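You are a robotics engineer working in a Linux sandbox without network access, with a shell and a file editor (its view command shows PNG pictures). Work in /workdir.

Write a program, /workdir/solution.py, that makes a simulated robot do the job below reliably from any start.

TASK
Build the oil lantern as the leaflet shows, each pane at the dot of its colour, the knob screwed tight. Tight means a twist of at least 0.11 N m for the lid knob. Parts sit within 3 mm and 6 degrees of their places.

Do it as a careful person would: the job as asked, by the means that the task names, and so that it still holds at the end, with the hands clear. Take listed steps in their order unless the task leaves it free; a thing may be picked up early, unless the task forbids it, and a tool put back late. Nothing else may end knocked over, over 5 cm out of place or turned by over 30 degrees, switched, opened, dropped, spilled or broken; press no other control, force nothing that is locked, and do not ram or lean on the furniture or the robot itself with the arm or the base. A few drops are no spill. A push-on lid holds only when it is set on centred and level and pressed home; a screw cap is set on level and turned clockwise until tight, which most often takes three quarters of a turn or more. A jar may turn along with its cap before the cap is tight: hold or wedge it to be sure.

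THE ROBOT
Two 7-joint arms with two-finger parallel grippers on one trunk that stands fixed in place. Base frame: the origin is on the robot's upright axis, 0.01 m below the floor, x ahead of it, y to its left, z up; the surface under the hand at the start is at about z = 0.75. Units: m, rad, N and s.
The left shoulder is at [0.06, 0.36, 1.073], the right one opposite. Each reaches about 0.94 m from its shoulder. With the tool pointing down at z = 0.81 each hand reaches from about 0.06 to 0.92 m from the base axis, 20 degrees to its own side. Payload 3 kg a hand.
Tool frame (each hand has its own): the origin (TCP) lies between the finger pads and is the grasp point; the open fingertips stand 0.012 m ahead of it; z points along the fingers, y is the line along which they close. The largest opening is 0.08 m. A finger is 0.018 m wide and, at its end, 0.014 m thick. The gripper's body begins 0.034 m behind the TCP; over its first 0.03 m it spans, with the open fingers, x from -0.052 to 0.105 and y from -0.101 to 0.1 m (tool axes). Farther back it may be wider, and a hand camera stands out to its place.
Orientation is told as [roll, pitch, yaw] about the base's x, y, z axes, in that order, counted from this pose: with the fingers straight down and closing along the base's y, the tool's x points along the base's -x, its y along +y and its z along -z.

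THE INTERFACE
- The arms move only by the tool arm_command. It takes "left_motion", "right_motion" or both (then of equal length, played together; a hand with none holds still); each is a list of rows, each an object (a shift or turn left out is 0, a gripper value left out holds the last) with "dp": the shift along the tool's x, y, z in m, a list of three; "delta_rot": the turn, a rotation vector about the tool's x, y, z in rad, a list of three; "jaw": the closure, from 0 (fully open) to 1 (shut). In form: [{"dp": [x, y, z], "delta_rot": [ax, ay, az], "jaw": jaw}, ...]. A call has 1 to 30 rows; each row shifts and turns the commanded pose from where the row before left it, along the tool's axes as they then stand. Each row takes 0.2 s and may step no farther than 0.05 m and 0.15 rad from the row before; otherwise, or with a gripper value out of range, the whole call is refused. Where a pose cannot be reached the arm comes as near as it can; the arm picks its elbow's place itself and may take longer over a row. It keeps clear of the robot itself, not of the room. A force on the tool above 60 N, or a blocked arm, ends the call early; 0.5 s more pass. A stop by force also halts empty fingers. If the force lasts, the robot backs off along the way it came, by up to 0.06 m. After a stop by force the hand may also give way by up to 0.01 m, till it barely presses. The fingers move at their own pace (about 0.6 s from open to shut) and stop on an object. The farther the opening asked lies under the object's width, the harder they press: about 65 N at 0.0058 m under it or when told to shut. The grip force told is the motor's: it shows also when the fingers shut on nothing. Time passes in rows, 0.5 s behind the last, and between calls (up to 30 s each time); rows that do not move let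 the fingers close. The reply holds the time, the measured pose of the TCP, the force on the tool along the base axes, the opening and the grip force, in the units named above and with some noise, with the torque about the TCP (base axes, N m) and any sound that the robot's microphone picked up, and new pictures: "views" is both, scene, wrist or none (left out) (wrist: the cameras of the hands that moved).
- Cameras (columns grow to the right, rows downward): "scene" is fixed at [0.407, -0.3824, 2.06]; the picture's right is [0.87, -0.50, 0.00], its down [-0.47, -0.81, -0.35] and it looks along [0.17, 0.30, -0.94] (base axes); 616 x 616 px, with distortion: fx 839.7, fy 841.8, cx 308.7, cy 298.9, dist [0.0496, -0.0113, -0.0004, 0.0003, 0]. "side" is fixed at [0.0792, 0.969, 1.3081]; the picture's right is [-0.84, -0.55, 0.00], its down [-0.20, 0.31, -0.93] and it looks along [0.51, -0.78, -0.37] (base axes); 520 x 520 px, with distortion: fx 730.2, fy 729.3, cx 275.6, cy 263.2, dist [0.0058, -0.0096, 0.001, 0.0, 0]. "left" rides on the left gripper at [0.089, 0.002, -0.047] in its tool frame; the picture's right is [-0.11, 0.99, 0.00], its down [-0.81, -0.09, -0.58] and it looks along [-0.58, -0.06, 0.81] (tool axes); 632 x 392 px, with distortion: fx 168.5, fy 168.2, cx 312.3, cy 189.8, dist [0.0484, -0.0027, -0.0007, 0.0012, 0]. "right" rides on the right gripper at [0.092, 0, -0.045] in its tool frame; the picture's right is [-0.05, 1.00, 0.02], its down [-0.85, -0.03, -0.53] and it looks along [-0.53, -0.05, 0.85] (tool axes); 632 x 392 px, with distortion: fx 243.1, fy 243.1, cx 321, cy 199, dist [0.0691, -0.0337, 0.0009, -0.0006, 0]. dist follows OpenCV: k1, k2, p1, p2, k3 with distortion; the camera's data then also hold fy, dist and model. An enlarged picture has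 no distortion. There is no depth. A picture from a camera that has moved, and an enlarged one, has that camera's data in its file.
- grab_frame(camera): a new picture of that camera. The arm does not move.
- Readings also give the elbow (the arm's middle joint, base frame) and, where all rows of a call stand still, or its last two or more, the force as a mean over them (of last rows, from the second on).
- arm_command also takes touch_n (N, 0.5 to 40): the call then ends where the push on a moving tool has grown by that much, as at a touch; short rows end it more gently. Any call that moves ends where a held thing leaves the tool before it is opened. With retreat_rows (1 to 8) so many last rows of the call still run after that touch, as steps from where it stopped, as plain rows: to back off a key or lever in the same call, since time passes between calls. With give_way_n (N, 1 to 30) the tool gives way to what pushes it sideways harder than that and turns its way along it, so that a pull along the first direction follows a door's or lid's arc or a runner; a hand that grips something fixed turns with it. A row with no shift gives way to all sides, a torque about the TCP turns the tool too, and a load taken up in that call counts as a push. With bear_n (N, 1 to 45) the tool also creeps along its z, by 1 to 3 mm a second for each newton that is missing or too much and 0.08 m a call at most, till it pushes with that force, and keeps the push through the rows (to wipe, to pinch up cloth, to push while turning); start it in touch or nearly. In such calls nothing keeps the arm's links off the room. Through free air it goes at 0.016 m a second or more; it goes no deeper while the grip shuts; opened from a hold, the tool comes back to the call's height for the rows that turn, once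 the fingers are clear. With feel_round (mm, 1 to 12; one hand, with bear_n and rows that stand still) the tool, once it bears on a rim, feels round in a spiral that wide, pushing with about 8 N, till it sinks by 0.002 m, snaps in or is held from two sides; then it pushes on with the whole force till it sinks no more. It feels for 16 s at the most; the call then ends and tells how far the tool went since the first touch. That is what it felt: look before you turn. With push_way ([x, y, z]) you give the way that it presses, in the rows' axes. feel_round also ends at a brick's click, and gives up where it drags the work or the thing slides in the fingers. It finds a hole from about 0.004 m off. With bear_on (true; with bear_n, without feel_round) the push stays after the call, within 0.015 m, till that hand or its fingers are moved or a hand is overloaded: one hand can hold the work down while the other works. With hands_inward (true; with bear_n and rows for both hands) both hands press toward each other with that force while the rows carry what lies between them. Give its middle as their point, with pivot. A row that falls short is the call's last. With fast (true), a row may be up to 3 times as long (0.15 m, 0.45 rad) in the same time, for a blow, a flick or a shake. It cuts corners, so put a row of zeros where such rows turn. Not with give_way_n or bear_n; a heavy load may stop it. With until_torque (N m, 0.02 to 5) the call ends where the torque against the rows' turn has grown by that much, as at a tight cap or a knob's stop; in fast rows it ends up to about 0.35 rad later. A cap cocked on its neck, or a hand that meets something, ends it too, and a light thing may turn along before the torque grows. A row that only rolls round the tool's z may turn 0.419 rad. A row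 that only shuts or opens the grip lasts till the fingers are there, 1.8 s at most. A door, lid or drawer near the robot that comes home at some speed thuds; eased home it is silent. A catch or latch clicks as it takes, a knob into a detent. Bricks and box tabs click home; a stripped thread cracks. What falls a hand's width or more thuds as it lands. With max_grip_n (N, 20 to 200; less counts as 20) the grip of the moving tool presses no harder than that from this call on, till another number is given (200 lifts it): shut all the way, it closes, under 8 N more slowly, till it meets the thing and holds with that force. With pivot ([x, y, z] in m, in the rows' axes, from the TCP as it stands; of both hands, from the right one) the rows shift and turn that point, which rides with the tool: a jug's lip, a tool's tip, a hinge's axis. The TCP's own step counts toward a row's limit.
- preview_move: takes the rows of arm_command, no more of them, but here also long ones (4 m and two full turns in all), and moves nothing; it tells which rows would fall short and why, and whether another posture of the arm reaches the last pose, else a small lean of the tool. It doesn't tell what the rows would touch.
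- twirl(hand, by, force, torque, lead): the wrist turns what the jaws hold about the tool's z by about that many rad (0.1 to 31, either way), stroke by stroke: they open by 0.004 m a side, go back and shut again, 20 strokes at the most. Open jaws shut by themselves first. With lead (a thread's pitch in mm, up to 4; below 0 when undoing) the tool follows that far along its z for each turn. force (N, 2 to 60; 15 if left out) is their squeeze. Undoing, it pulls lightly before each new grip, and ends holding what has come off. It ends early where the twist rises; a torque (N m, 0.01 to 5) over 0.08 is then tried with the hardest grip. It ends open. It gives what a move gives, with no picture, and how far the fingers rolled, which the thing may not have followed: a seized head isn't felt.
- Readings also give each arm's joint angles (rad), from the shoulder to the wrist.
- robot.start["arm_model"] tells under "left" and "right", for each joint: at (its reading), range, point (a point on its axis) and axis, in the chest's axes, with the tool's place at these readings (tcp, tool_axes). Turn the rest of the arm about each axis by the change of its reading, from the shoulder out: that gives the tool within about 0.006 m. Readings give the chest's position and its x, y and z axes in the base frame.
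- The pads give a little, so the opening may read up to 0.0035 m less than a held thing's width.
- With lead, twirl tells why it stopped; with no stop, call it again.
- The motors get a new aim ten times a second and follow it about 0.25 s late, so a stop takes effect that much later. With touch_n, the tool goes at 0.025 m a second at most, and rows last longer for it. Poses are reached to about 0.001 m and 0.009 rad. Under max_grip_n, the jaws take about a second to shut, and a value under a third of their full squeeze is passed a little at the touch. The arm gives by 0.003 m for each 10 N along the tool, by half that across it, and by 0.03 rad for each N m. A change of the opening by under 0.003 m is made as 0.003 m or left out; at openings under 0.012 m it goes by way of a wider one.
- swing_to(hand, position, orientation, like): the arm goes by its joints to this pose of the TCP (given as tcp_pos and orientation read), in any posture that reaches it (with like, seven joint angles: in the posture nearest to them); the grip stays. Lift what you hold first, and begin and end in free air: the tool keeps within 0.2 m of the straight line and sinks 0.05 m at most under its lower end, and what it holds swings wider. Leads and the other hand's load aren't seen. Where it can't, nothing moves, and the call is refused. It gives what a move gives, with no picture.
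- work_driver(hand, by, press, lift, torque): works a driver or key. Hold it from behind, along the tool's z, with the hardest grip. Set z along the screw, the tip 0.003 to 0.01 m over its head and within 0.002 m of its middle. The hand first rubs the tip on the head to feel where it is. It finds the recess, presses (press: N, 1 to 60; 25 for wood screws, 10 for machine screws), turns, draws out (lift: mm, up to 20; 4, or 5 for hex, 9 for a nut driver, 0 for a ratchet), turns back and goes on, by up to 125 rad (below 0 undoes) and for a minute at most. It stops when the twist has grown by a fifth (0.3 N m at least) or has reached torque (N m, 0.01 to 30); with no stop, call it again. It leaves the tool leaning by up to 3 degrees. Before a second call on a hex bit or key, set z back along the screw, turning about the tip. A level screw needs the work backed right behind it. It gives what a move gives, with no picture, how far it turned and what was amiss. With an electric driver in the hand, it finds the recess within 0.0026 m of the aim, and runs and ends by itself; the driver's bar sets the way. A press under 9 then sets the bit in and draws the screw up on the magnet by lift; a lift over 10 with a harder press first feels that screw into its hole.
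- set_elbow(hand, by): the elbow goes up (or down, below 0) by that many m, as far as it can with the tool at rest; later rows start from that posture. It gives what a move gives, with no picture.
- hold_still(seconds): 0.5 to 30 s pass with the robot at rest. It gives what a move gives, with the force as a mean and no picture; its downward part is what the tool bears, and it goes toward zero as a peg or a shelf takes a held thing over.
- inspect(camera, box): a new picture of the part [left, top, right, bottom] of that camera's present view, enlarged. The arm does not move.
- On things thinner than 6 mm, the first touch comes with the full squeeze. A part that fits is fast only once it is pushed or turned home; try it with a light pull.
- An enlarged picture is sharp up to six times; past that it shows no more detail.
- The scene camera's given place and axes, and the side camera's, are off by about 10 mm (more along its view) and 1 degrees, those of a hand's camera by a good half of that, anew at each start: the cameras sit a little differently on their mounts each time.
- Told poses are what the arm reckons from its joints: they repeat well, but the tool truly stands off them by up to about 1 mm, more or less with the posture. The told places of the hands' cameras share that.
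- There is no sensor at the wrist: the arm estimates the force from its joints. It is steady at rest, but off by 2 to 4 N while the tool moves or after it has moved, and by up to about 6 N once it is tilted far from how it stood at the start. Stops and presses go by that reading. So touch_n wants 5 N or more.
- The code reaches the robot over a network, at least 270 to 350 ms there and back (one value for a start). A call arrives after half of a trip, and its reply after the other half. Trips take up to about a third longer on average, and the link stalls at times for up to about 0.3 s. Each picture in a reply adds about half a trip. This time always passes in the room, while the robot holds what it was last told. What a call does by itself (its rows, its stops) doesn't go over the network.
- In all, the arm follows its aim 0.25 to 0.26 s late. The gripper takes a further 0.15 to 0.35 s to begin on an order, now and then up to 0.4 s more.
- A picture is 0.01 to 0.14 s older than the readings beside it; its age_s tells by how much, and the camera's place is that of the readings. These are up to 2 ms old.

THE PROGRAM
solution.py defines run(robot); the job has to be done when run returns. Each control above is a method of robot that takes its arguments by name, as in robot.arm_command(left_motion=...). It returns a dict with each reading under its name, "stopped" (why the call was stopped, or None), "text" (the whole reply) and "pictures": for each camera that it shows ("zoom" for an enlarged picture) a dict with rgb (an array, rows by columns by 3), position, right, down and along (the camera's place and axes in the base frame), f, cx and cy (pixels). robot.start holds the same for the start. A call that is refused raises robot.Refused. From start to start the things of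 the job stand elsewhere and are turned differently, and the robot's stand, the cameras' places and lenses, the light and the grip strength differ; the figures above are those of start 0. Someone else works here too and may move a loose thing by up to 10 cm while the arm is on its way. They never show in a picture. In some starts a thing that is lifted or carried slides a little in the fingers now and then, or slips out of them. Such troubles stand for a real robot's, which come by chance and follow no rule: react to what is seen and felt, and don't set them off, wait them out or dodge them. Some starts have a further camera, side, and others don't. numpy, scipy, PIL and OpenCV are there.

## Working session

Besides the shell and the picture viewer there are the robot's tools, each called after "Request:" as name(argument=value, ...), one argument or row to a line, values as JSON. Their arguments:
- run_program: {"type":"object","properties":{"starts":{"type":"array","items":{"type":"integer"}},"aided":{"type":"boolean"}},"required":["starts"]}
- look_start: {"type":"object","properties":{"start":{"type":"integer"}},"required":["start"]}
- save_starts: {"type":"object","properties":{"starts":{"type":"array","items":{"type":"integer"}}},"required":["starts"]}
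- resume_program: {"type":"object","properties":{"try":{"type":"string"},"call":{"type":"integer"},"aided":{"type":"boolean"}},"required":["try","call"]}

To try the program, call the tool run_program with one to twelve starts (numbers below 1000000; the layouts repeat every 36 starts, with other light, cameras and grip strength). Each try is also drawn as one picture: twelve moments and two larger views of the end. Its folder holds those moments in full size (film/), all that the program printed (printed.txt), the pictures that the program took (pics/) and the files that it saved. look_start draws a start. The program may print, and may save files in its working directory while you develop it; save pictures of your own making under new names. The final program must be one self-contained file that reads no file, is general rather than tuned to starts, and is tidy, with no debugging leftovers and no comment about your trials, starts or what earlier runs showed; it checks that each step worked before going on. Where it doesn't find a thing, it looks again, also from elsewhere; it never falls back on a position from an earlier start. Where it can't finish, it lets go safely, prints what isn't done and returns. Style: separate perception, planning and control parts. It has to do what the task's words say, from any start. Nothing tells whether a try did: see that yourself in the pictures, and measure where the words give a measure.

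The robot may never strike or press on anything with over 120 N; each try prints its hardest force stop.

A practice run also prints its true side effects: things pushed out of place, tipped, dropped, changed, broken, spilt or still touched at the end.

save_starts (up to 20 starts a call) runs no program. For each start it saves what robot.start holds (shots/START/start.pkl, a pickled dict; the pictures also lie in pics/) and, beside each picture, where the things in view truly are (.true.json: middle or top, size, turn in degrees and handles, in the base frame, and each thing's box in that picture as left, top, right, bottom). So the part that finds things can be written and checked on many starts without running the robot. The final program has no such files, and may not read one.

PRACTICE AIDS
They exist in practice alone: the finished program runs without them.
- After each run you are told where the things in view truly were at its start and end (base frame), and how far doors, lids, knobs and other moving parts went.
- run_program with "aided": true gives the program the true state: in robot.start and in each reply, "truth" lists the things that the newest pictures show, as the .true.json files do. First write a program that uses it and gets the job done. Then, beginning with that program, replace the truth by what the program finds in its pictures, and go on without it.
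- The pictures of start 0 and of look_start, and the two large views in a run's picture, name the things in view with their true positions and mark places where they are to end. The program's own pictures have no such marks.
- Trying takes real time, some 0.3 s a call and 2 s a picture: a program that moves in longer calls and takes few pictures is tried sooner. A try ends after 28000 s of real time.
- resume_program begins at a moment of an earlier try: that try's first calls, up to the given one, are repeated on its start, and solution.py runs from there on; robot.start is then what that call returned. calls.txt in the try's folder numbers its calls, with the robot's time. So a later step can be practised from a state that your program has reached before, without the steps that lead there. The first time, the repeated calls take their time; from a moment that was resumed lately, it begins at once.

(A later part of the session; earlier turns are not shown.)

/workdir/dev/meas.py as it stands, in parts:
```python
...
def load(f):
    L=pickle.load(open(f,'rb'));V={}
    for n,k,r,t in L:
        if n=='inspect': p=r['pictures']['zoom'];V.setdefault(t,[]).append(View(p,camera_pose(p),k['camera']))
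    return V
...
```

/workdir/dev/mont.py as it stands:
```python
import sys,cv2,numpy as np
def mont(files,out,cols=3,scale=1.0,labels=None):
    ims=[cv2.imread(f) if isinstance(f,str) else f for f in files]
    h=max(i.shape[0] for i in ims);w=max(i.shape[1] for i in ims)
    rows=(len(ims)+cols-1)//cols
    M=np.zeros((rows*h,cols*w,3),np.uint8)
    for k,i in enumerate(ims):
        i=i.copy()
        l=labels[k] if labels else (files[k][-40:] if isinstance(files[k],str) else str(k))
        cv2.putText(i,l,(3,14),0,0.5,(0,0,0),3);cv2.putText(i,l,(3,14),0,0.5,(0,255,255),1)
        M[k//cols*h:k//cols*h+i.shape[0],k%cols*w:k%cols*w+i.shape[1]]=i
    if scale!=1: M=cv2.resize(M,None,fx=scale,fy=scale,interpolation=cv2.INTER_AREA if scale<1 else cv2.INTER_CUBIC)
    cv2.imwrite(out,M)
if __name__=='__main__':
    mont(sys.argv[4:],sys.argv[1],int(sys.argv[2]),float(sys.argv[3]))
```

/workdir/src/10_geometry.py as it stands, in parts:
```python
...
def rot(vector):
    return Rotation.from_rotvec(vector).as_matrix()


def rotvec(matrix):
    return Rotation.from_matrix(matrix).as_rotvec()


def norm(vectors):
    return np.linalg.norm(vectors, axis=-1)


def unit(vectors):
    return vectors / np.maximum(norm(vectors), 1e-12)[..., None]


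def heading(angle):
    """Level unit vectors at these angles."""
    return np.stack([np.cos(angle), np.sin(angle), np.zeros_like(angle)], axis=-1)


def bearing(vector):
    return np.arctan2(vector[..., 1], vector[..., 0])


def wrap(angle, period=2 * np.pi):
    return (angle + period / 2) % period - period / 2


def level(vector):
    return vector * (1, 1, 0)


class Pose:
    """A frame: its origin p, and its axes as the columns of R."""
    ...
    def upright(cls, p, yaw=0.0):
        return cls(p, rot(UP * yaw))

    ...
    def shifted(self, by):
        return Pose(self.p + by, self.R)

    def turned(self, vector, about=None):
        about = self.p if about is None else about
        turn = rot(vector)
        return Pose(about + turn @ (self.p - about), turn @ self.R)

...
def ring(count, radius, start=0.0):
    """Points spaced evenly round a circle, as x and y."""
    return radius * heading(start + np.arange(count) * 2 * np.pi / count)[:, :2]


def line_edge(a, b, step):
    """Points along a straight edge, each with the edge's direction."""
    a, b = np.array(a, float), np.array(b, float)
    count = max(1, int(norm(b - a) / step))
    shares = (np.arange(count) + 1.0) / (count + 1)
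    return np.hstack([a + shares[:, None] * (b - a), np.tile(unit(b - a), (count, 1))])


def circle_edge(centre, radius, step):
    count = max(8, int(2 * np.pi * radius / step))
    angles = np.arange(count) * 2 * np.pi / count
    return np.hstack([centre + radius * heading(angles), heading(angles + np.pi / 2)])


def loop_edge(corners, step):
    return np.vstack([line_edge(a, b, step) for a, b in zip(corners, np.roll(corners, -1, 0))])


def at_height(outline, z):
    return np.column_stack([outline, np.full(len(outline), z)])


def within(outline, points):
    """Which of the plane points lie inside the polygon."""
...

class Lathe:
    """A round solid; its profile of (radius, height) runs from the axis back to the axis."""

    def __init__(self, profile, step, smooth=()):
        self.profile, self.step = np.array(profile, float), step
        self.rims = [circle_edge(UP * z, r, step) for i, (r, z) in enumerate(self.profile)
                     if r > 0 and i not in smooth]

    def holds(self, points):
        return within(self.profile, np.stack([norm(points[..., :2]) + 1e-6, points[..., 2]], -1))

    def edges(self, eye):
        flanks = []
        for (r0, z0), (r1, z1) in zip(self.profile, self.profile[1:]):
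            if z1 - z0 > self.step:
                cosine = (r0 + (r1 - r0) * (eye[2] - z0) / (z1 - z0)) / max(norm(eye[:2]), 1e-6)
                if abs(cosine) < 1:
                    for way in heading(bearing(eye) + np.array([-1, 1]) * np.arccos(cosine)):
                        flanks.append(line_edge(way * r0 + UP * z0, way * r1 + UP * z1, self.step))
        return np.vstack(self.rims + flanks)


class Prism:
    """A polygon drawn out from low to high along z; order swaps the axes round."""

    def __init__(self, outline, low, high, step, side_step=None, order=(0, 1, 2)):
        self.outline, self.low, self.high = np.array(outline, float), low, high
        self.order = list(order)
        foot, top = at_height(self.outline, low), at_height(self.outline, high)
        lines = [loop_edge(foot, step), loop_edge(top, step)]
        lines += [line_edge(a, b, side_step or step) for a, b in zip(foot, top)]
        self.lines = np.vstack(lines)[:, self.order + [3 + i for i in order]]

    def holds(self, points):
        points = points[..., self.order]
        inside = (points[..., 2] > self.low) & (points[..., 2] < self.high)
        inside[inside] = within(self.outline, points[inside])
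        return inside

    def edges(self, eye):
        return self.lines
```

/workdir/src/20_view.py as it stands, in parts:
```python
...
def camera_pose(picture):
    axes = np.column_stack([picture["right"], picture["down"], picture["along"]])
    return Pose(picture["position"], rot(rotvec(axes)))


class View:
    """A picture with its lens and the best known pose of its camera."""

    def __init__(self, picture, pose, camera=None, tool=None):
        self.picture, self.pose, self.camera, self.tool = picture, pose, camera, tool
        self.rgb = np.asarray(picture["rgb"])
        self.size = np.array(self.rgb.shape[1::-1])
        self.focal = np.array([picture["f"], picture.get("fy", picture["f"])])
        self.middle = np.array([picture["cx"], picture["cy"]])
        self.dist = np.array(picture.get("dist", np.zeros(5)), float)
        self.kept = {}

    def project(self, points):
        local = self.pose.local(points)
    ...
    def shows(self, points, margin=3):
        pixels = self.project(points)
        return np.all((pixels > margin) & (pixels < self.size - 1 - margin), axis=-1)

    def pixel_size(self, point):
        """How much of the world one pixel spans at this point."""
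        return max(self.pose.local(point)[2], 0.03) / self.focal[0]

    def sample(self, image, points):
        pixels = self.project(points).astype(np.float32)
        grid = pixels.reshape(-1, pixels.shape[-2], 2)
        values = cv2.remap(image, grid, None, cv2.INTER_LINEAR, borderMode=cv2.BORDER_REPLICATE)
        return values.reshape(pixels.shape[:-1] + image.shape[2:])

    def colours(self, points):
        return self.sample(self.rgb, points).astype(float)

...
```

View /workdir/view/a.png

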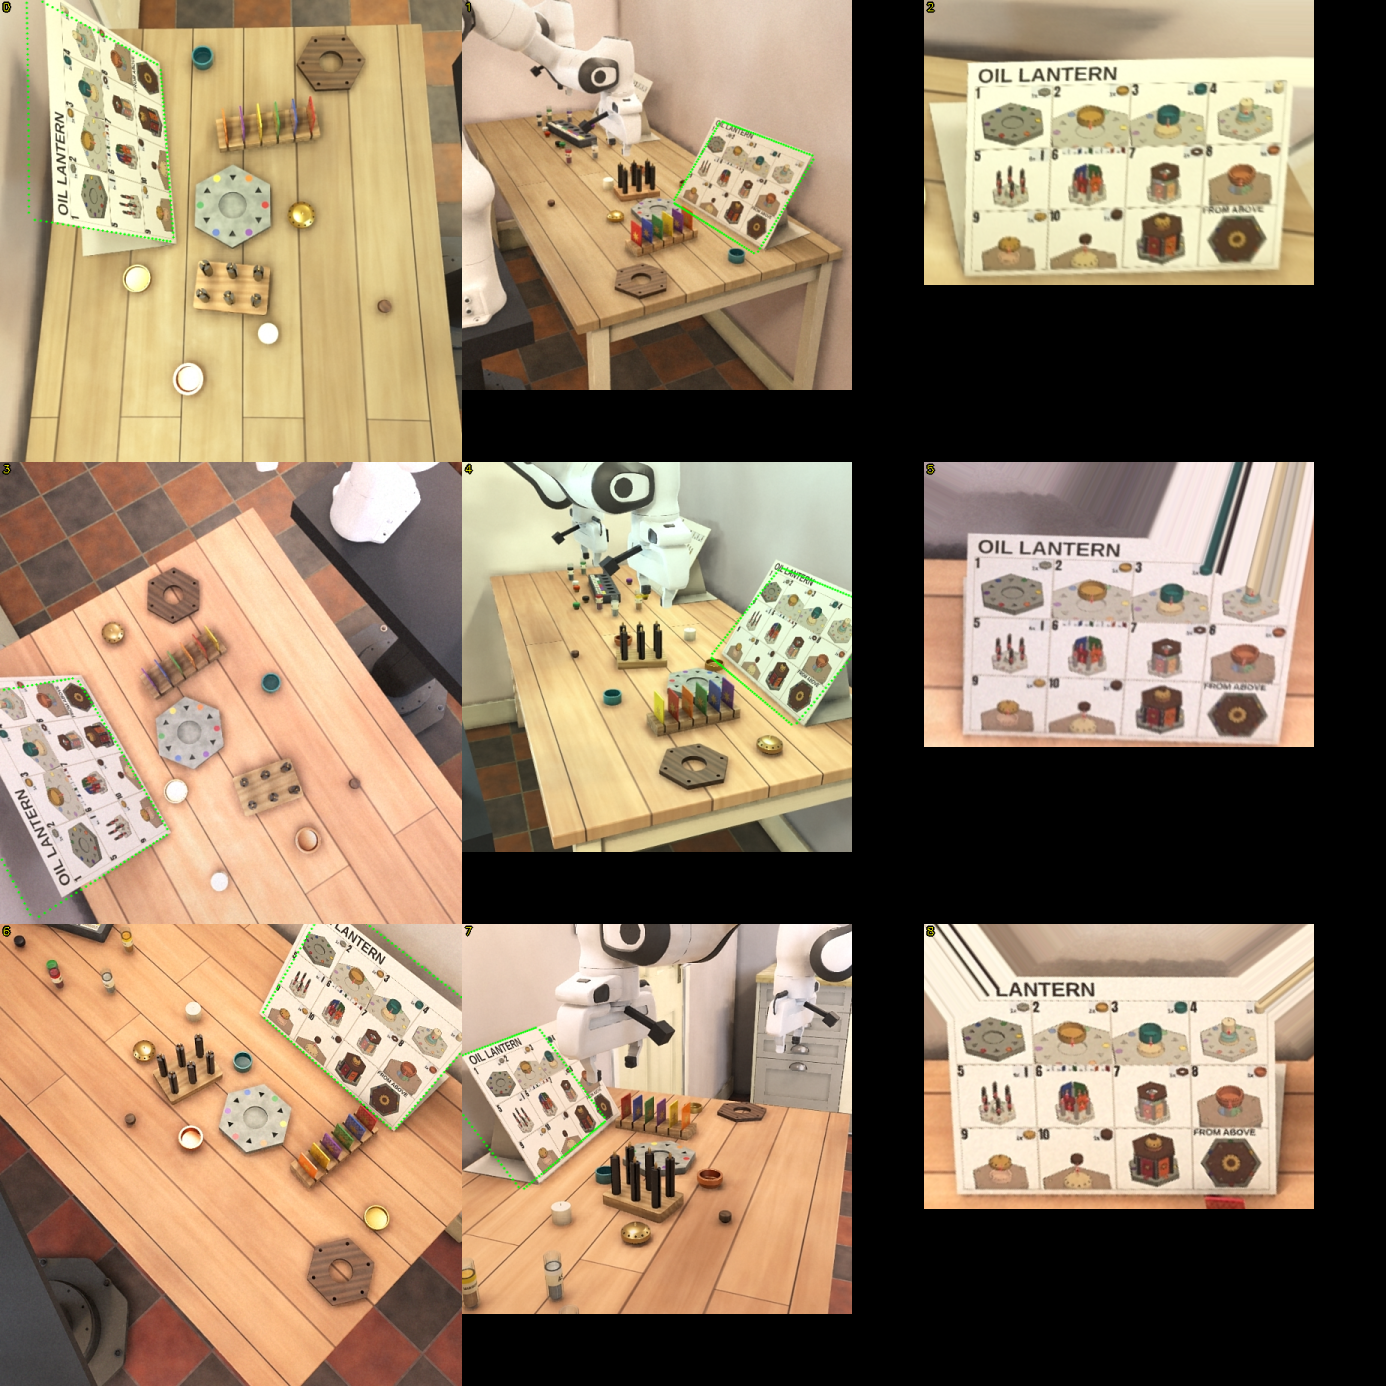

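```bash
cd /workdir && cat > src/12_shape.py <<'EOF'
class Shape:
    """A model in mm, with its origin on its axis.

    marks are edges drawn on it; turns tells how often it looks the same in a turn (0: round).
    """

    def __init__(self, solids, marks=(), turns=0):
        self.solids, self.marks, self.turns = solids, list(marks), turns
        rims = np.vstack([solid.edges(1e4 * way)[:, :3] for solid in solids for way in (EX, EY)])
        self.low, self.high = rims.min(0), rims.max(0)
        self.radius = norm(rims[:, :2]).max()
        x, y, z = [np.arange(b - 0.1, a, -step) for a, b, step in zip(self.low, self.high, (7, 7, 2))]
        grid = np.stack(np.meshgrid(x, y, z), -1).reshape(-1, len(z), 3)
        solid = self.holds(grid)
        tops = grid[np.arange(len(grid)), solid.argmax(1)][solid.any(1)]
        self.cloud = np.unique(np.vstack([rims, tops]).round(1), axis=0)

    def holds(self, points):
        return np.any([solid.holds(points) for solid in self.solids], axis=0)

    def edges(self, eye):
        return np.vstack([solid.edges(eye) for solid in self.solids] + self.marks)

    def hides(self, points, eye):
        ways = unit(eye - points) + 1e-9
        bounds = (np.array([self.low, self.high])[:, None] - points) / ways
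        near, far = np.maximum(bounds.min(0).max(1), 0.6), bounds.max(0).min(1)
        hidden = (far > near) & (near < norm(eye - points))
        if hidden.any():
            steps = near[hidden, None] + (far - near)[hidden, None] * np.linspace(0, 1, 20) ** 2
            along = points[hidden, None] + ways[hidden, None] * steps[..., None]
            hidden[hidden] = self.holds(along).any(1)
        return hidden


class Part:
    """A thing in the room; scale is the length in m of one unit of its shape."""

    def __init__(self, name, shape, pose=None, scale=MM):
        self.name, self.shape, self.pose, self.scale = name, shape, pose, scale

    def at(self, pose):
        return Part(self.name, self.shape, pose, self.scale)

    def point(self, local):
        return self.pose(np.asarray(local) * self.scale)

    def frame(self, local, yaw=0.0):
        return self.pose @ Pose.upright(np.asarray(local) * self.scale, yaw)

    @property
    def cloud(self):
        return self.point(self.shape.cloud)

    @property
    def middle(self):
        return self.point((self.shape.low + self.shape.high) / 2)

    def hides(self, points, eye):
        local = self.pose.local
        return self.shape.hides(local(points) / self.scale, local(eye) / self.scale)

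    def edges(self, eye, others=()):
        """The points and directions of the edges that can be seen from the eye."""
        edges = self.shape.edges(self.pose.local(eye) / self.scale)
        points, tangents = self.point(edges[:, :3]), edges[:, 3:] @ self.pose.R.T
        for part in (self, *others):
            seen = ~part.hides(points, eye)
            points, tangents = points[seen], tangents[seen]
        return points, tangents


EOF
cat > src/14_kit.py <<'EOF'
def oblong(half_x, half_y):
    return np.array([(1, 1), (-1, 1), (-1, -1), (1, -1)]) * (half_x, half_y)


def moved_edge(edge, pose):
    return np.hstack([pose(edge[:, :3]), edge[:, 3:] @ pose.R.T])


def post_outline():
    lobe = np.vstack([[(9.05, -2), (3.85, -2), (3.85, 2), (9.05, 2)], ring(12, 9.27, 45 * DEG)[:2]])
    return np.vstack([lobe @ rot(UP * 2 * SIXTH * k)[:2, :2].T for k in range(3)])


# The kit in mm. Its true size differs from this by a common factor, which is measured.
BASE_TOP, RECESS_FLOOR, POST_HEIGHT, TENON, PANE_HEIGHT = 16.4, 12.0, 80.0, 12.5, 77.0
SOCKETS = at_height(ring(6, 57.85), BASE_TOP)
DOTS = at_height(ring(6, 63.05, SIXTH / 2), BASE_TOP)
RACKED_POSTS = np.array([(x, y, 19.5) for x in (-46.9, 0, 46.9) for y in (-24.5, 24.5)])
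RACKED_PANES = np.array([(0, 33.45 * (k - 2.5), 4.6) for k in range(6)])
HUES = {"red": 0, "orange": 27, "yellow": 54, "green": 125, "blue": 225, "purple": 280}

BASE = Shape(
    [Prism(ring(6, 83.8), 0, BASE_TOP, 6)],
    [circle_edge(UP * BASE_TOP, 27.0, 4)] + [circle_edge(dot, 6.83, 3) for dot in DOTS]
    + [loop_edge(socket + at_height(ring(3, -7.8, bearing(socket)), 0), 3) for socket in SOCKETS],
    turns=6)
DISH = Shape([Lathe([(0, 0), (26.05, 0), (26.05, 15), (23.1, 15), (23.1, 3), (0, 3)], 3)])
CUP = Shape([Lathe([(0, 0), (21.95, 0), (21.95, 22.4), (19, 22.4), (19, 2.8), (0, 2.8)], 3)])
CANDLE = Shape([Lathe([(0, 0), (17.85, 0), (17.85, 29.8), (0, 29.8)], 2.5)])
POST = Shape(
    [Prism(post_outline(), 0, POST_HEIGHT, 1.2, 7), Prism(ring(3, -7.3), -TENON, 0, 1.2),
     Lathe([(0, 80), (2.78, 80), (2.78, 88.5), (1, 92.4), (0, 92.4)], 1.2, smooth=(2,))],
    turns=3)
PANE = Shape(
    [Prism([(-22.85, 0), (22.85, 0), (24.65, 1.8), (24.65, 75.2), (22.85, 77), (-22.85, 77),
            (-24.65, 75.2), (-24.65, 1.8)], -1.4, 1.4, 2.5, 1.4, order=(0, 2, 1))],
    turns=2)
CROWN = Shape(
    [Prism(ring(6, 70.9), 0, 10, 5)],
    [circle_edge(UP * 10, 24.6, 3)]
    + [circle_edge(level(socket) + UP * 10, 3.5, 2) for socket in SOCKETS],
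    turns=6)
BOWL = Shape([Lathe([(0, 0), (23.3, 0), (23.3, 10.5), (27.06, 10.5), (27.06, 21.7), (21.7, 21.7),
                     (21.7, 3.4), (0, 3.4)], 3)])
LID = Shape([Lathe([(0, 0), (20.7, 0), (20.7, 5.8), (26.1, 5.8), (26.1, 14.2), (19.6, 20.3),
                    (10, 24.2), (2.3, 25.2), (2.3, 32.6), (0, 32.6)], 2, smooth=(5, 6))])
KNOB = Shape([Lathe([(0, 0), (7.3, 0), (7.3, 3.5), (11.4, 5), (11.4, 15.5), (9, 17.5), (0, 18.3)],
                    1.5, smooth=(5,))])
POST_RACK = Shape(
    [Prism(oblong(69, 46), 0, 20, 5)],
    [circle_edge(post + UP * POST_HEIGHT, 9.27, 2) for post in RACKED_POSTS], turns=2)
PANE_RACK = Shape(
    [Prism(oblong(31, 101), 0, 25, 6)],
    [loop_edge(pane + at_height(oblong(24.65, 1.4), PANE_HEIGHT), 3) for pane in RACKED_PANES],
    turns=2)
CARD = Pose(R=rot(-EY * 61 * DEG))
LEAFLET = Shape(
    [Prism([(0, 0), (225, 0), CARD(EX * 305)[::2]], -208, 208, 10, order=(0, 2, 1))], turns=1)
FINGER = Shape([Prism([(-0.5, 13), (15, 13), (15, -8), (27, -22), (27, -40), (-0.5, -40)],
                      -10, 10, 10, order=(1, 2, 0))])


EOF
python3 - <<'EOF'
s=open('/workdir/src/10_geometry.py').read()
s=s.replace('''    """A polygon drawn out from low to high along z; order swaps the axes round."""''','''    """A polygon in the first two axes of order, drawn out from low to high along the third."""''')
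s=s.replace('''        self.lines = np.vstack(lines)[:, self.order + [3 + i for i in order]]''','''        back = np.argsort(order)
        self.lines = np.vstack(lines)[:, np.r_[back, back + 3]]''')
open('/workdir/src/10_geometry.py','w').write(s)
s=open('/workdir/src/20_view.py').read()
s=s.replace('''    """A picture with its lens and the best known pose of its camera."""

    def __init__(self, picture, pose, camera=None, tool=None):
        self.picture, self.pose, self.camera, self.tool = picture, pose, camera, tool
''','''    """A picture, with the best known pose of its camera, its white and the fingers in it."""

    def __init__(self, picture, pose, white=(1, 1, 1), fingers=()):
        self.picture, self.pose, self.white, self.fingers = picture, pose, white, fingers
''').replace("return self.sample(self.rgb, points).astype(float)","return self.sample(self.rgb, points) / self.white")
open('/workdir/src/20_view.py','w').write(s.rstrip()+'\n\n\n')
EOF
cat > src/22_fit.py <<'EOF'
def seen_edges(view, part, others=()):
    points, tangents = part.edges(view.pose.p, (*view.fingers, *others))
    shown = view.shows(points, 5)
    return points[shown], tangents[shown]


def edge_offsets(view, points, tangents, reach):
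    """The way across each model edge, and how far that way the picture has one (else nan)."""
    across = unit(np.cross(tangents, points - view.pose.p))
    pixel = view.pixel_size(points.mean(0))
    reach = max(reach, 3 * pixel)
    step = max(pixel / 2, reach / 40)
    spots = np.arange(-reach, reach + step / 2, step)
    lines = points[:, None] + across[:, None] * spots[:, None]
    tones = view.tones(1.6 * step / pixel)
    profiles = np.mean([view.sample(tones, lines + tangents[:, None] * step * k)
                        for k in (-4, -2, 0, 2, 4)], axis=0)
    slopes = norm(profiles[:, 2:] - profiles[:, :-2])
    before, here, after = slopes[:, :-2], slopes[:, 1:-1], slopes[:, 2:]
    peaks = (here >= before) & (here > after) & (here > 0.025)
    merit = peaks * np.sqrt(here) * np.exp(-(spots[2:-2] / reach) ** 2)
    best = np.arange(len(points)), merit.argmax(1)
    bend = np.minimum(before[best] - 2 * here[best] + after[best], -1e-9)
    offsets = spots[2:-2][best[1]] + step * (before[best] - after[best]) / (2 * bend)
    return across, np.where(peaks.any(1), offsets, np.nan)


def freedom(shift, turn=(0, 0, 0), axes=np.eye(3)):
    """How far a pose may be off: mm along, and degrees about, each of the axes."""
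    return np.kron(np.eye(2), axes) * np.r_[np.multiply(shift, MM), np.multiply(turn, DEG)]


def fit(views, part, free, others=(), pivot=None, reach=2 * MM):
    """The pose near the part's in which its edges best meet those of the pictures."""
    pivot = part.middle if pivot is None else pivot
    state, pose = np.zeros(6), part.pose
    for span in np.geomspace(reach, 0.5 * MM, 5):
        slopes, offsets, floors = [np.zeros((0, 6))], [[]], [[]]
        for view in views:
            points, tangents = seen_edges(view, part.at(pose), others)
            if len(points):
                across, offset = edge_offsets(view, points, tangents, span)
                found = np.isfinite(offset)
                levers = np.cross(points - pivot - (free @ state)[:3], across)
                slopes.append(np.hstack([across, levers])[found] @ free)
                offsets.append(offset[found])
                floors.append(np.full(found.sum(), 0.15 * MM + view.pixel_size(pivot) / 2))
        slopes, offsets, floors = map(np.concatenate, (slopes, offsets, floors))
        change = np.zeros(6)
        for spread in np.geomspace(span / 2, span / 6, 6):
            misses = (offsets - slopes @ change) / np.maximum(spread, floors)
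            weighted = slopes.T / (4 * floors * (1 + misses ** 2)) ** 2
            change = np.linalg.solve(weighted @ slopes + np.eye(6), weighted @ offsets - state)
        state += change
        twist = free @ state
        pose = part.pose.turned(twist[3:], pivot).shifted(twist[:3])
    return pose


def grain(tones, softness):
    """Per pixel, the way in which the picture's edges run, as a vector of the doubled angle."""
    gx, gy = (cv2.Sobel(tones, cv2.CV_32F, *way, scale=1 / 8) for way in ((1, 0), (0, 1)))
    xx, yy, xy = (cv2.transform(g, np.ones((1, 3))) for g in (gx * gx, gy * gy, gx * gy))
    return np.dstack([yy - xx, -2 * xy]) / (xx + yy + softness ** 2)[..., None]


def doubled(ways):
    return heading(2 * bearing(ways))[..., :2]


def support(view, part, others=()):
    """The share of the part's edges that the picture shows, in their places and directions."""
    points, tangents = seen_edges(view, part, others)
    if len(points) < 12:
        return 0.0
    slack = 0.3 * MM + 0.6 * view.pixel_size(part.middle)
    across, offsets = edge_offsets(view, points, tangents, 1.5 * slack)
    offsets = np.nan_to_num(offsets, nan=5 * slack)
    points = points + across * offsets[:, None]
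    if "grain" not in view.kept:
        view.kept["grain"] = grain(view.tones(1.2), 0.006)
    ways = doubled(view.project(points + tangents * MM) - view.project(points))
    agreement = (view.sample(view.kept["grain"], points) * ways).sum(1)
    return np.mean(np.maximum(agreement, 0) ** 2 * np.exp(-(offsets / slack) ** 4))


def spot(view, part, yaws, half, cell, count=1):
    """The likeliest poses, as (score, pose), of a part shifted level by up to half and turned."""
    eye, middle = view.pose.p, part.middle
    spacing = 2 * cell * (eye[2] - middle[2]) / np.max(half)
    half = np.ceil(np.ones(2) * half / cell).astype(int)
    poses = [part.pose.turned(UP * yaw, middle) for yaw in yaws]
    figures = []
    for pose in poses:
        # Each edge is carried along its line of sight onto the nearest of a few level planes.
        points, tangents = part.at(pose).edges(eye)
        planes = np.round((points[:, 2] - middle[2]) / spacing)
        drop = (middle[2] + planes * spacing - eye[2])[:, None]
        here, ahead = (eye + (p - eye) * drop / (p - eye)[:, 2:]
                       for p in (points, points + tangents * MM))
        weights = np.minimum(norm(ahead - here) / MM, 1)
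        figures.append((planes, np.round((here - middle)[:, :2] / cell).astype(int),
                        doubled(ahead - here) * (weights / weights.sum())[:, None]))
    rim = max(np.abs(cells).max() for _, cells, _ in figures)
    x, y = np.meshgrid(*[np.arange(-2 * n, 2 * n + 1) * cell / 2 for n in half + rim])
    tones = view.tones(0.25 * cell / view.pixel_size(middle))
    maps, found = {}, []
    for plane in np.unique(np.concatenate([planes for planes, _, _ in figures])):
        grid = middle + np.dstack([x, y, np.full(x.shape, plane * spacing)])
        ways = grain(view.sample(tones, grid), 0.025) * view.shows(grid)[..., None]
        ways = cv2.GaussianBlur(ways, (0, 0), 1.0)[::2, ::2]
        maps[plane] = ways - cv2.blur(ways, (15, 15))
    for pose, (planes, cells, ways) in zip(poses, figures):
        scores = 0
        for plane in np.unique(planes):
            kernel, chosen = np.zeros((2 * rim + 1, 2 * rim + 1, 2), np.float32), planes == plane
            np.add.at(kernel, (cells[chosen, 1] + rim, cells[chosen, 0] + rim), ways[chosen])
            scores = scores + cv2.matchTemplate(maps[plane], kernel, cv2.TM_CCORR)
        for _ in range(count):
            _, score, _, place = cv2.minMaxLoc(scores)
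            found.append((score, pose.shifted(np.r_[(place - half) * cell, 0])))
            cv2.circle(scores, place, 6, -1, -1)
    return distinct(found, 6 * cell)[:count]


def distinct(finds, apart):
    """Finds as (score, pose, ...), best first, without those that lie near a better one."""
    kept = []
    for find in sorted(finds, key=lambda find: -find[0]):
        if all(norm(level(find[1].p - other[1].p)) > apart for other in kept):
            kept.append(find)
    return kept


def yaws_of(shape, cell):
    """Turns that cover all of a shape's looks, about two cells apart at its rim."""
    if not shape.turns:
        return [0.0]
    period = 2 * np.pi / shape.turns
    return np.linspace(0, period, int(period * shape.radius * MM / cell / 2) + 1, endpoint=False)


def chroma(colours):
    """Hue and saturation as a vector."""
    red, green, blue = np.moveaxis(colours, -1, 0)
    opposed = np.stack([red - (green + blue) / 2, (green - blue) * np.sin(SIXTH)], -1)
    return opposed / (colours.max(-1, keepdims=True) + 10)


def name_colours(colours):
    """Gives each of six colours one of the six names; also tells how well they fit."""
    misses = wrap(bearing(chroma(colours))[:, None] - np.array(list(HUES.values())) * DEG)
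    rows, columns = linear_sum_assignment(misses ** 2)
    strength = np.minimum(norm(chroma(colours)) / 0.2, 1)
    return [list(HUES)[k] for k in columns], np.mean(strength * np.cos(misses[rows, columns]))


EOF
cat > dev/lib.py <<'EOF'
import sys,pickle,glob,time,json; sys.path.insert(0,'/workdir/dev')
for f in sorted(glob.glob('/workdir/src/*.py')): exec(compile(open(f).read(),f,'exec'))
from mont import mont
np.set_printoptions(precision=3,suppress=True,linewidth=170)
def overlay(v,parts,others=(),crop=None,col=(0,255,0),r=6):
    im=v.rgb[...,::-1].copy();U=[]
    for p in parts:
        U.append(v.project(seen_edges(v,p,others)[0]))
    U=np.vstack(U) if U else np.zeros((0,2))
    if crop and len(U):
        c=(U.min(0)+U.max(0))/2;h=np.ptp(U,axis=0).max()*0.65;k=crop/2/h
        A=np.array([[k,0,crop/2-k*c[0]],[0,k,crop/2-k*c[1]]]);im=cv2.warpAffine(im,A,(crop,crop),flags=cv2.INTER_CUBIC);U=U@A[:,:2].T+A[:,2]
    for u in U: cv2.circle(im,tuple(int(a) for a in np.round(u*8)),r,col,-1,cv2.LINE_AA,3)
    return im
EOF
cat > dev/t2.py <<'EOF'
from lib import *
D=[]
for s in (0,6,14):
    L=pickle.load(open(f'/workdir/runs/016_start{s}/x1.pkl','rb'))
    T={t['name']:t for t in L[0][2]['truth']};sc=T['lantern crown']['size'][0]/0.1418;z=T['lantern crown']['foot_top_z'][0]
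    p=[r['pictures'] for n,k,r,t in L if n=='grab_frame'][0]['scene'];a=View(p,camera_pose(p))
    vs=[View(r['pictures']['zoom'],a.pose) for n,k,r,t in L if n=='inspect']
    for name,sh in (('base',BASE),('crown',CROWN),('post',POST_RACK),('pane',PANE_RACK)):
        t=time.time();part=Part(name,sh,Pose((0.65,0,z)),MM*sc)
        f=spot(a,part,yaws_of(sh,2.5*MM),(0.35,0.6),2.5*MM,4)
        part.pose=f[0][1];v=max(vs,key=lambda v:v.shows(part.cloud).mean())
        part.pose=fit([v],part,freedom((5,5,10),(0,0,3)),reach=4*MM)
        print(s,name,[round(x[0],2) for x in f],part.pose.p,round(part.pose.yaw/DEG),support(v,part).round(2),round(time.time()-t,1))
        if sh is BASE: print(name_colours(v.colours(part.point(DOTS))),bearing(chroma(v.colours(part.point(DOTS))))/DEG)
        D.append(overlay(v,[part],crop=400))
mont(D,'/workdir/view/a.png',4,1)
EOF
cd dev && python3 t2.py
```

```text
0 base [0.56, 0.15, 0.15, 0.13] [0.729 0.07  0.752] 46 0.95 0.9
(['blue', 'purple', 'red', 'orange', 'yellow', 'green'], np.float64(0.9868806779974957)) [-131.179  -66.48     1.926   30.91    58.228  108.104]
0 crown [0.4, 0.18, 0.16, 0.16] [ 0.708 -0.308  0.753] 43 0.8 0.3
0 post [0.22, 0.22, 0.22, 0.2] [ 0.671 -0.364  0.753] 14 0.19 2.2
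0 pane [0.28, 0.26, 0.25, 0.25] [ 0.842 -0.08   0.755] 100 0.75 3.1
6 base [0.63, 0.18, 0.14, 0.13] [ 0.638 -0.152  0.744] 30 0.93 0.8
(['blue', 'purple', 'red', 'orange', 'yellow', 'green'], np.float64(0.9962651872851901)) [-136.789  -73.137    3.836   31.609   60.     120.   ]
6 crown [0.36, 0.16, 0.15, 0.15] [ 0.422 -0.484  0.75 ] 2 0.62 0.7
6 post [0.26, 0.21, 0.2, 0.2] [0.641 0.018 0.736] 175 0.42 2.2
6 pane [0.35, 0.3, 0.3, 0.29] [ 0.567 -0.318  0.753] 98 0.67 4.7
14 base [0.56, 0.16, 0.14, 0.12] [ 0.706 -0.168  0.724] 1 0.94 0.3
(['blue', 'purple', 'red', 'orange', 'yellow', 'green'], np.float64(0.9961599232602848)) [-131.742  -78.576   -5.818   22.083   54.69   116.037]
14 crown [0.51, 0.2, 0.17, 0.16] [ 0.537 -0.464  0.728] 53 0.82 0.7
14 post [0.42, 0.28, 0.27, 0.27] [0.641 0.036 0.731] 162 0.44 1.7
14 pane [0.37, 0.34, 0.32, 0.3] [ 0.621 -0.301  0.728] 88 0.57 2.8
```

View /workdir/view/a.png

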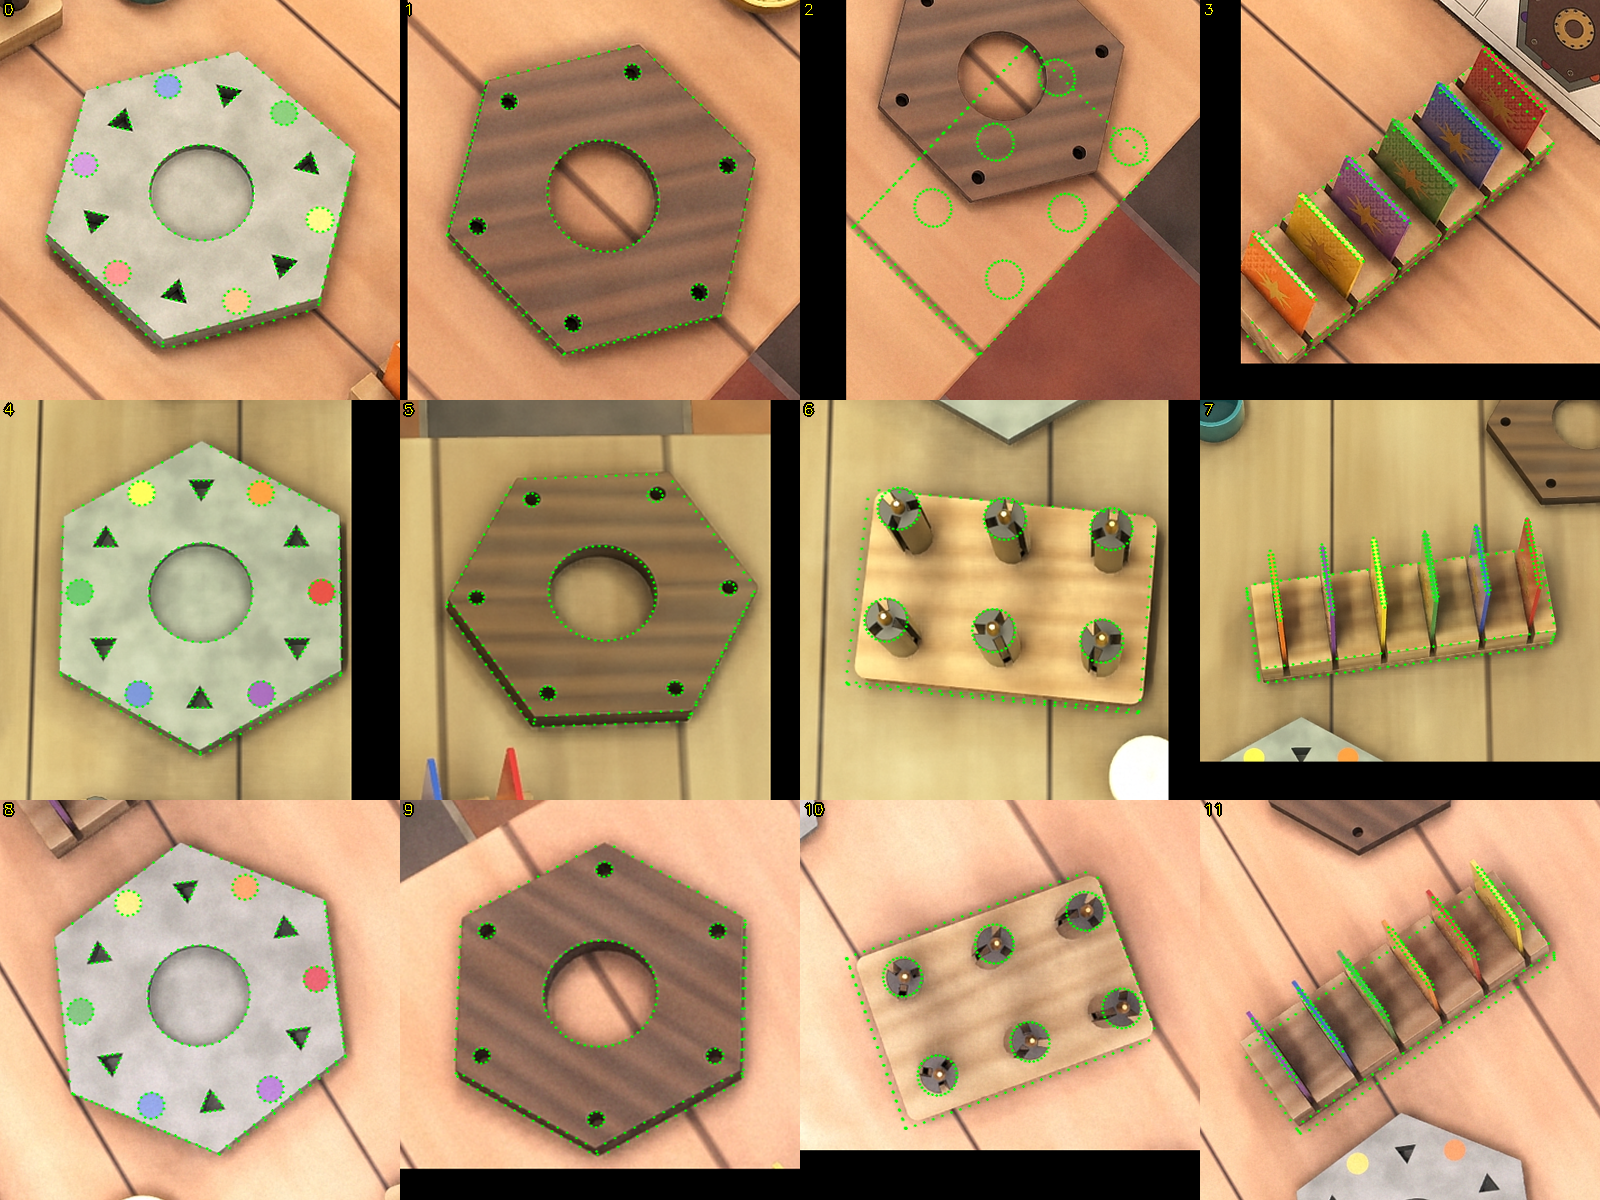

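```bash
cd /workdir && python3 - <<'EOF'
s=open('src/10_geometry.py').read()
a=s.index('class Lathe');b=s.index('class Prism')
s=s[:a]+'''class Lathe:
    """A round solid; its profile of (radius, height) runs from the axis back to the axis."""

    def __init__(self, profile, step, smooth=(), at=(0, 0, 0)):
        self.profile, self.step, self.at = np.array(profile, float), step, np.array(at)
        self.rims = [circle_edge(UP * z, r, step) for i, (r, z) in enumerate(self.profile)
                     if r > 0 and i not in smooth]

    def holds(self, points):
        points = points - self.at
        return within(self.profile, np.stack([norm(points[..., :2]) + 1e-6, points[..., 2]], -1))

    def edges(self, eye):
        eye, flanks = eye - self.at, []
        for (r0, z0), (r1, z1) in zip(self.profile, self.profile[1:]):
            if z1 - z0 > self.step:
                cosine = (r0 + (r1 - r0) * (eye[2] - z0) / (z1 - z0)) / max(norm(eye[:2]), 1e-6)
                if abs(cosine) < 1:
                    for way in heading(bearing(eye) + np.array([-1, 1]) * np.arccos(cosine)):
                        flanks.append(line_edge(way * r0 + UP * z0, way * r1 + UP * z1, self.step))
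        return np.vstack(self.rims + flanks) + np.r_[self.at, 0, 0, 0]


'''+s[b:]
open('src/10_geometry.py','w').write(s)
s=open('src/14_kit.py').read()
a=s.index('POST_RACK = ');b=s.index('CARD = ')
s=s[:a]+'''POST_RACK = Shape([Prism(oblong(67, 45), 0, 20, 6)], turns=2)
PANE_RACK = Shape([Prism(oblong(31, 101), 0, 25, 6)], turns=2)
SIX_POSTS = Shape([Lathe([(0, 0), (9.2, 0), (9.2, POST_HEIGHT), (0, POST_HEIGHT)], 4, at=post)
                   for post in RACKED_POSTS], turns=2)
SIX_PANES = Shape([Prism(oblong(24.65, 1.4) + pane[:2], 25, pane[2] + PANE_HEIGHT, 4, 6)
                   for pane in RACKED_PANES], turns=2)
'''+s[b:]
open('src/14_kit.py','w').write(s)
EOF
cat >> dev/lib.py <<'EOF'
def shot(s):
    S=pickle.load(open(f'/workdir/shots/{s}/start.pkl','rb'))
    T=json.load(open(glob.glob(f'/workdir/shots/{s}/pics/*scene.true.json')[0]))
    return S,(T if isinstance(T,list) else T.get('things',T))
SHOTS=list(range(20))+[36,40,72]
EOF
cat > dev/t2.py <<'EOF'
from lib import *
for s in SHOTS:
    S,TT=shot(s)
    T={t['name']:t for t in TT};sc=T['lantern crown']['size'][0]/0.1418;z=T['lantern crown']['foot_top_z'][0]
    p=S['pictures']['scene'];a=View(p,camera_pose(p));o=f'{s} {sc:.2f}'
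    for name,sh in (('base',BASE),('crown',CROWN),('post',SIX_POSTS),('pane',SIX_PANES)):
        t=time.time();part=Part(name,sh,Pose((0.65,0,z)),MM*sc)
        f=spot(a,part,yaws_of(sh,2.5*MM),(0.35,0.6),2.5*MM,6)
        C=[t['centre'] for t in TT if name in t['name']]
        c=np.mean(C,0) if C else f[0][1].p
        o+=f' | {name} '+' '.join(f"{x[0]*100:.0f}"+('*' if norm(level(x[1].p-c))<0.04 else '~' if norm(level(x[1].p-c))<0.12 else '') for x in f[:2 if sh.turns==6 else 6])+f' ({time.time()-t:.1f}s)'
    print(o)
EOF
cd dev && python3 t2.py
```

```text
0 1.01 | base 57* 15 (0.9s) | crown 40* 17 (0.3s) | post 42* 32~ 31* 30~ 29* 25~ (6.6s) | pane 41* 35~ 34* 29~ 26~ 25* (4.5s)
1 1.03 | base 63* 15 (0.9s) | crown 34* 18 (1.0s) | post 48* 37~ 35* 34~ 32~ 32* (6.9s) | pane 43* 41* 37~ 36* 32~ 31* (5.8s)
2 1.05 | base 59* 15 (0.9s) | crown 20 17* (0.7s) | post 60* 40~ 38* 38~ 37* 35~ (7.0s) | pane 39* 32~ 31* 30* 25~ 24~ (5.9s)
3 1.03 | base 54* 14 (0.9s) | crown 19 18 (1.0s) | post 29* 22* 21~ 19~ 18* 17~ (7.1s) | pane 42* 40* 37~ 35* 33* 33~ (5.8s)
4 1.00 | base 57* 15 (0.9s) | crown 20 16 (1.0s) | post 35* 26* 25* 21~ 21* 21* (7.9s) | pane 26 26 25 23 23 22 (4.5s)
5 1.05 | base 49* 14 (0.9s) | crown 20 17 (0.7s) | post 43* 30~ 28* 28~ 26* 26* (7.2s) | pane 39* 35* 32~ 31~ 25~ 24 (5.7s)
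6 1.06 | base 63* 14~ (0.9s) | crown 15 15 (0.8s) | post 41* 29* 28~ 27~ 24~ 23~ (7.2s) | pane 42* 39* 37* 35* 35~ 32* (5.6s)
7 1.02 | base 57* 14 (0.8s) | crown 19~ 16 (1.0s) | post 36* 25* 23* 23~ 23~ 22* (7.9s) | pane 26 25~ 25* 25 24 24 (4.5s)
8 0.99 | base 46* 15 (0.9s) | crown 31* 18~ (1.0s) | post 29* 24* 20* 18~ 18 17 (8.2s) | pane 32* 29* 25* 23~ 23 21 (5.8s)
9 1.01 | base 55* 13* (0.9s) | crown 21~ 19 (1.0s) | post 27* 22* 20* 20* 18~ 18* (8.2s) | pane 32* 31* 27~ 25* 24~ 22~ (4.6s)
10 1.07 | base 55* 16 (1.0s) | crown 16~ 15 (0.8s) | post 39* 29* 29* 28~ 27~ 27* (7.5s) | pane 41* 38* 33~ 32* 32~ 29* (5.8s)
11 1.04 | base 55* 14 (0.9s) | crown 27* 18 (0.3s) | post 25* 18* 18 18 18 17 (5.9s) | pane 34* 28* 28~ 26 25 25 (4.7s)
12 1.10 | base 57* 14 (0.8s) | crown 17 16 (0.8s) | post 34* 25* 25~ 24* 23~ 23~ (7.5s) | pane 36* 36* 35~ 33* 31* 26~ (6.1s)
13 1.06 | base 56* 14 (0.9s) | crown 37* 18 (0.8s) | post 42* 33~ 32~ 31* 30~ 30* (7.0s) | pane 37* 32* 31~ 28* 25* 24~ (5.9s)
14 1.01 | base 56* 14 (0.3s) | crown 47* 19 (0.8s) | post 63* 43* 41* 40~ 38~ 37~ (8.2s) | pane 42* 42* 41~ 37~ 37~ 35~ (4.5s)
15 1.02 | base 46* 13 (0.8s) | crown 29* 23 (1.0s) | post 34* 25~ 21* 20~ 19 19* (8.3s) | pane 40* 39* 35* 33~ 33~ 32~ (4.6s)
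16 1.03 | base 52* 14 (1.0s) | crown 28~ 16 (1.1s) | post 39* 25~ 25* 25~ 23~ 22~ (7.4s) | pane 41* 36~ 35* 28~ 28~ 23* (6.3s)
17 0.99 | base 53* 14~ (0.9s) | crown 41* 17 (1.1s) | post 43* 31~ 30* 29~ 26~ 26* (7.0s) | pane 38* 34* 32~ 31~ 24~ 23~ (4.6s)
18 1.00 | base 49* 13 (0.9s) | crown 22 19* (1.0s) | post 31* 24* 23* 22~ 21* 20* (8.2s) | pane 24 22 21 21 21* 20 (4.6s)
19 1.09 | base 61* 16 (0.9s) | crown 40* 21 (0.7s) | post 31* 25 22* 21~ 21~ 20* (7.7s) | pane 39* 34~ 34* 26~ 24~ 20* (6.5s)
36 1.01 | base 45* 18 (0.9s) | crown 20~ 18~ (1.0s) | post 40* 30~ 29~ 23* 23~ 22* (8.1s) | pane 22* 21* 19 18~ 18* 18 (5.9s)
40 1.00 | base 56* 19 (0.9s) | crown 29* 19 (1.1s) | post 28* 19~ 18 18~ 17~ 17* (8.2s) | pane 40* 35~ 34* 30* 30~ 28* (5.5s)
72 1.01 | base 53* 13 (0.7s) | crown 43* 18 (0.9s) | post 23* 21* 18~ 17~ 17~ 16 (8.1s) | pane 40* 35~ 34~ 28~ 27~ 26~ (5.9s)
```

```bash
cd /workdir && cat > dev/t3.py <<'EOF'
from lib import *
def find_leaflet(view, table):
    """The leaflet's pose, by the bare paper between its rows of drawings and by its edges."""
    up, along = np.meshgrid((50, 135, 220), np.linspace(-200, 200, 9))
    spots = CARD(np.dstack([up, along, 0 * up]).reshape(-1, 3)) * MM
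    paper = np.repeat(np.arange(9) % 2 == 0, 3)
    x, y = np.meshgrid(np.arange(0.6, 1.15, 0.01), np.arange(-0.5, 0.5, 0.01))
    feet = np.dstack([x, y, np.full(x.shape, table)]).reshape(-1, 1, 3)
    pale = view.tones(5 * MM / view.pixel_size(feet.mean((0, 1)))).min(2)
    finds = []
    for yaw in np.arange(-45, 46, 3) * DEG:
        points = feet + spots @ rot(UP * yaw).T
        values, shown = view.sample(pale, points), view.shows(points)
        steps = (values[:, 3:] - values[:, :-3]) * np.where(paper[3:], 1, -1)
        scores = (np.tanh(steps / 0.15) * shown[:, 3:] * shown[:, :-3]).mean(1)
        finds.append((scores.max(), Pose.upright(feet[scores.argmax(), 0], yaw)))
    return distinct(finds,0.05)
D=[];R=[]
for s in SHOTS:
    S,TT=shot(s)
    T={t['name']:t for t in TT};z=T['lantern crown']['foot_top_z'][0]
    p=S['pictures']['scene'];a=View(p,camera_pose(p));t=time.time()
    f=find_leaflet(a,z);part=Part('l',LEAFLET,f[0][1])
    g=spot(a,part,np.arange(-12,13,1)*DEG,0.05,3*MM)[0];part.pose=g[1]
    part.pose=fit([a],part,freedom((10,10,10),(0,3,3),part.pose.R),reach=6*MM)
    print(s,[round(x[0],2) for x in f[:3]],round(g[0],2),part.pose.p,round(part.pose.yaw/DEG),(part.pose.p-f[0][1].p),support(a,part).round(2),(rotvec(rot(-UP*part.pose.yaw)@part.pose.R)[1]/DEG).round(1),round(time.time()-t,1))
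    D.append(overlay(a,[part],r=10))
    gy,gx=np.meshgrid(np.arange(308,-308,-1.),np.arange(400,-100,-1.))
    R.append(a.sample(a.rgb,part.point(CARD(np.stack([gx,gy,0*gx],-1))))[...,::-1])
cv2.imwrite('/workdir/view/b.png',np.median(R,0).astype(np.uint8))
mont(D+[np.median(R,0).astype(np.uint8)],'/workdir/view/a.png',6,0.45)
EOF
cd dev && python3 t3.py | sed 's/np.float32//g'
```

```text
0 [np.float64(1.0), np.float64(0.84), np.float64(0.81)] 0.38 [0.932 0.094 0.753] 14 [-0.008 -0.006  0.003] 0.82 0.5 1.1
1 [np.float64(0.99), np.float64(0.77), np.float64(0.73)] 0.47 [0.805 0.016 0.734] 3 [-0.005  0.006  0.001] 0.6 0.3 0.9
2 [np.float64(0.99), np.float64(0.88), np.float64(0.69)] 0.47 [0.798 0.01  0.738] 0 [-0.002  0.    -0.003] 0.73 0.1 0.9
3 [np.float64(0.95), np.float64(0.9), np.float64(0.63)] 0.27 [ 0.852 -0.037  0.741] -8 [ 0.002 -0.007  0.006] 0.46 0.1 0.9
4 [np.float64(1.0), np.float64(0.89), np.float64(0.8)] 0.62 [ 0.851 -0.099  0.74 ] -12 [0.001 0.001 0.001] 0.89 -0.7 0.9
5 [np.float64(1.0), np.float64(0.9), np.float64(0.79)] 0.51 [ 0.848 -0.003  0.729] 0 [-0.002  0.007 -0.002] 0.72 -0.7 0.9
6 [np.float64(0.99), np.float64(0.8), np.float64(0.69)] 0.3 [ 0.783 -0.278  0.749] 7 [0.003 0.002 0.003] 0.48 0.8 0.9
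7 [np.float64(1.0), np.float64(0.9), np.float64(0.77)] 0.36 [ 0.85  -0.302  0.745] -12 [ 0.    -0.002  0.003] 0.97 0.5 1.0
8 [np.float64(0.97), np.float64(0.78), np.float64(0.69)] 0.35 [0.834 0.107 0.73 ] 8 [ 0.014 -0.003 -0.003] 0.78 -1.0 0.9
9 [np.float64(1.0), np.float64(0.88), np.float64(0.62)] 0.49 [ 0.84  -0.101  0.734] -2 [-0.     0.009  0.001] 0.68 -0.4 0.9
10 [np.float64(0.93), np.float64(0.86), np.float64(0.86)] 0.25 [0.839 0.048 0.737] 4 [ 0.009 -0.012  0.002] 0.72 0.5 0.9
11 [np.float64(1.0), np.float64(0.89), np.float64(0.86)] 0.64 [0.89  0.062 0.742] -14 [-0.     0.002  0.001] 0.95 -0.2 0.9
12 [np.float64(0.96), np.float64(0.9), np.float64(0.77)] 0.24 [0.874 0.039 0.735] 3 [-0.006 -0.001  0.003] 0.75 -0.4 0.8
13 [np.float64(1.0), np.float64(0.83), np.float64(0.67)] 0.3 [ 0.805 -0.106  0.75 ] 3 [-0.005  0.004  0.001] 0.56 0.4 0.9
14 [np.float64(0.95), np.float64(0.89), np.float64(0.64)] 0.46 [ 0.846 -0.223  0.738] -6 [-0.004 -0.003 -0.002] 0.74 0.7 0.8
15 [np.float64(1.0), np.float64(0.79), np.float64(0.71)] 0.55 [0.877 0.141 0.74 ] 14 [-0.003  0.011 -0.001] 0.77 0.4 0.9
16 [np.float64(0.95), np.float64(0.83), np.float64(0.66)] 0.26 [ 0.906 -0.153  0.747] -13 [-0.004 -0.003 -0.   ] 0.74 1.8 0.9
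17 [np.float64(0.99), np.float64(0.89), np.float64(0.84)] 0.39 [0.891 0.008 0.744] -2 [-0.009  0.008  0.001] 0.66 1.1 0.9
18 [np.float64(1.0), np.float64(0.85), np.float64(0.79)] 0.4 [ 0.864 -0.079  0.732] -4 [-0.006  0.011  0.002] 0.61 0.8 0.8
19 [np.float64(0.95), np.float64(0.81), np.float64(0.77)] 0.32 [0.877 0.038 0.754] 2 [-0.003  0.008  0.007] 0.84 0.4 0.9
36 [np.float64(0.87), np.float64(0.83), np.float64(0.71)] 0.21 [0.962 0.092 0.751] 13 [-0.008  0.012  0.001] 0.37 0.2 0.8
40 [np.float64(1.0), np.float64(0.88), np.float64(0.82)] 0.33 [ 0.843 -0.103  0.743] -11 [-0.047  0.017  0.004] 0.44 -0.0 0.8
72 [np.float64(1.0), np.float64(0.85), np.float64(0.7)] 0.4 [0.91  0.103 0.742] 15 [ 0.     0.003 -0.008] 0.82 1.0 0.8
```

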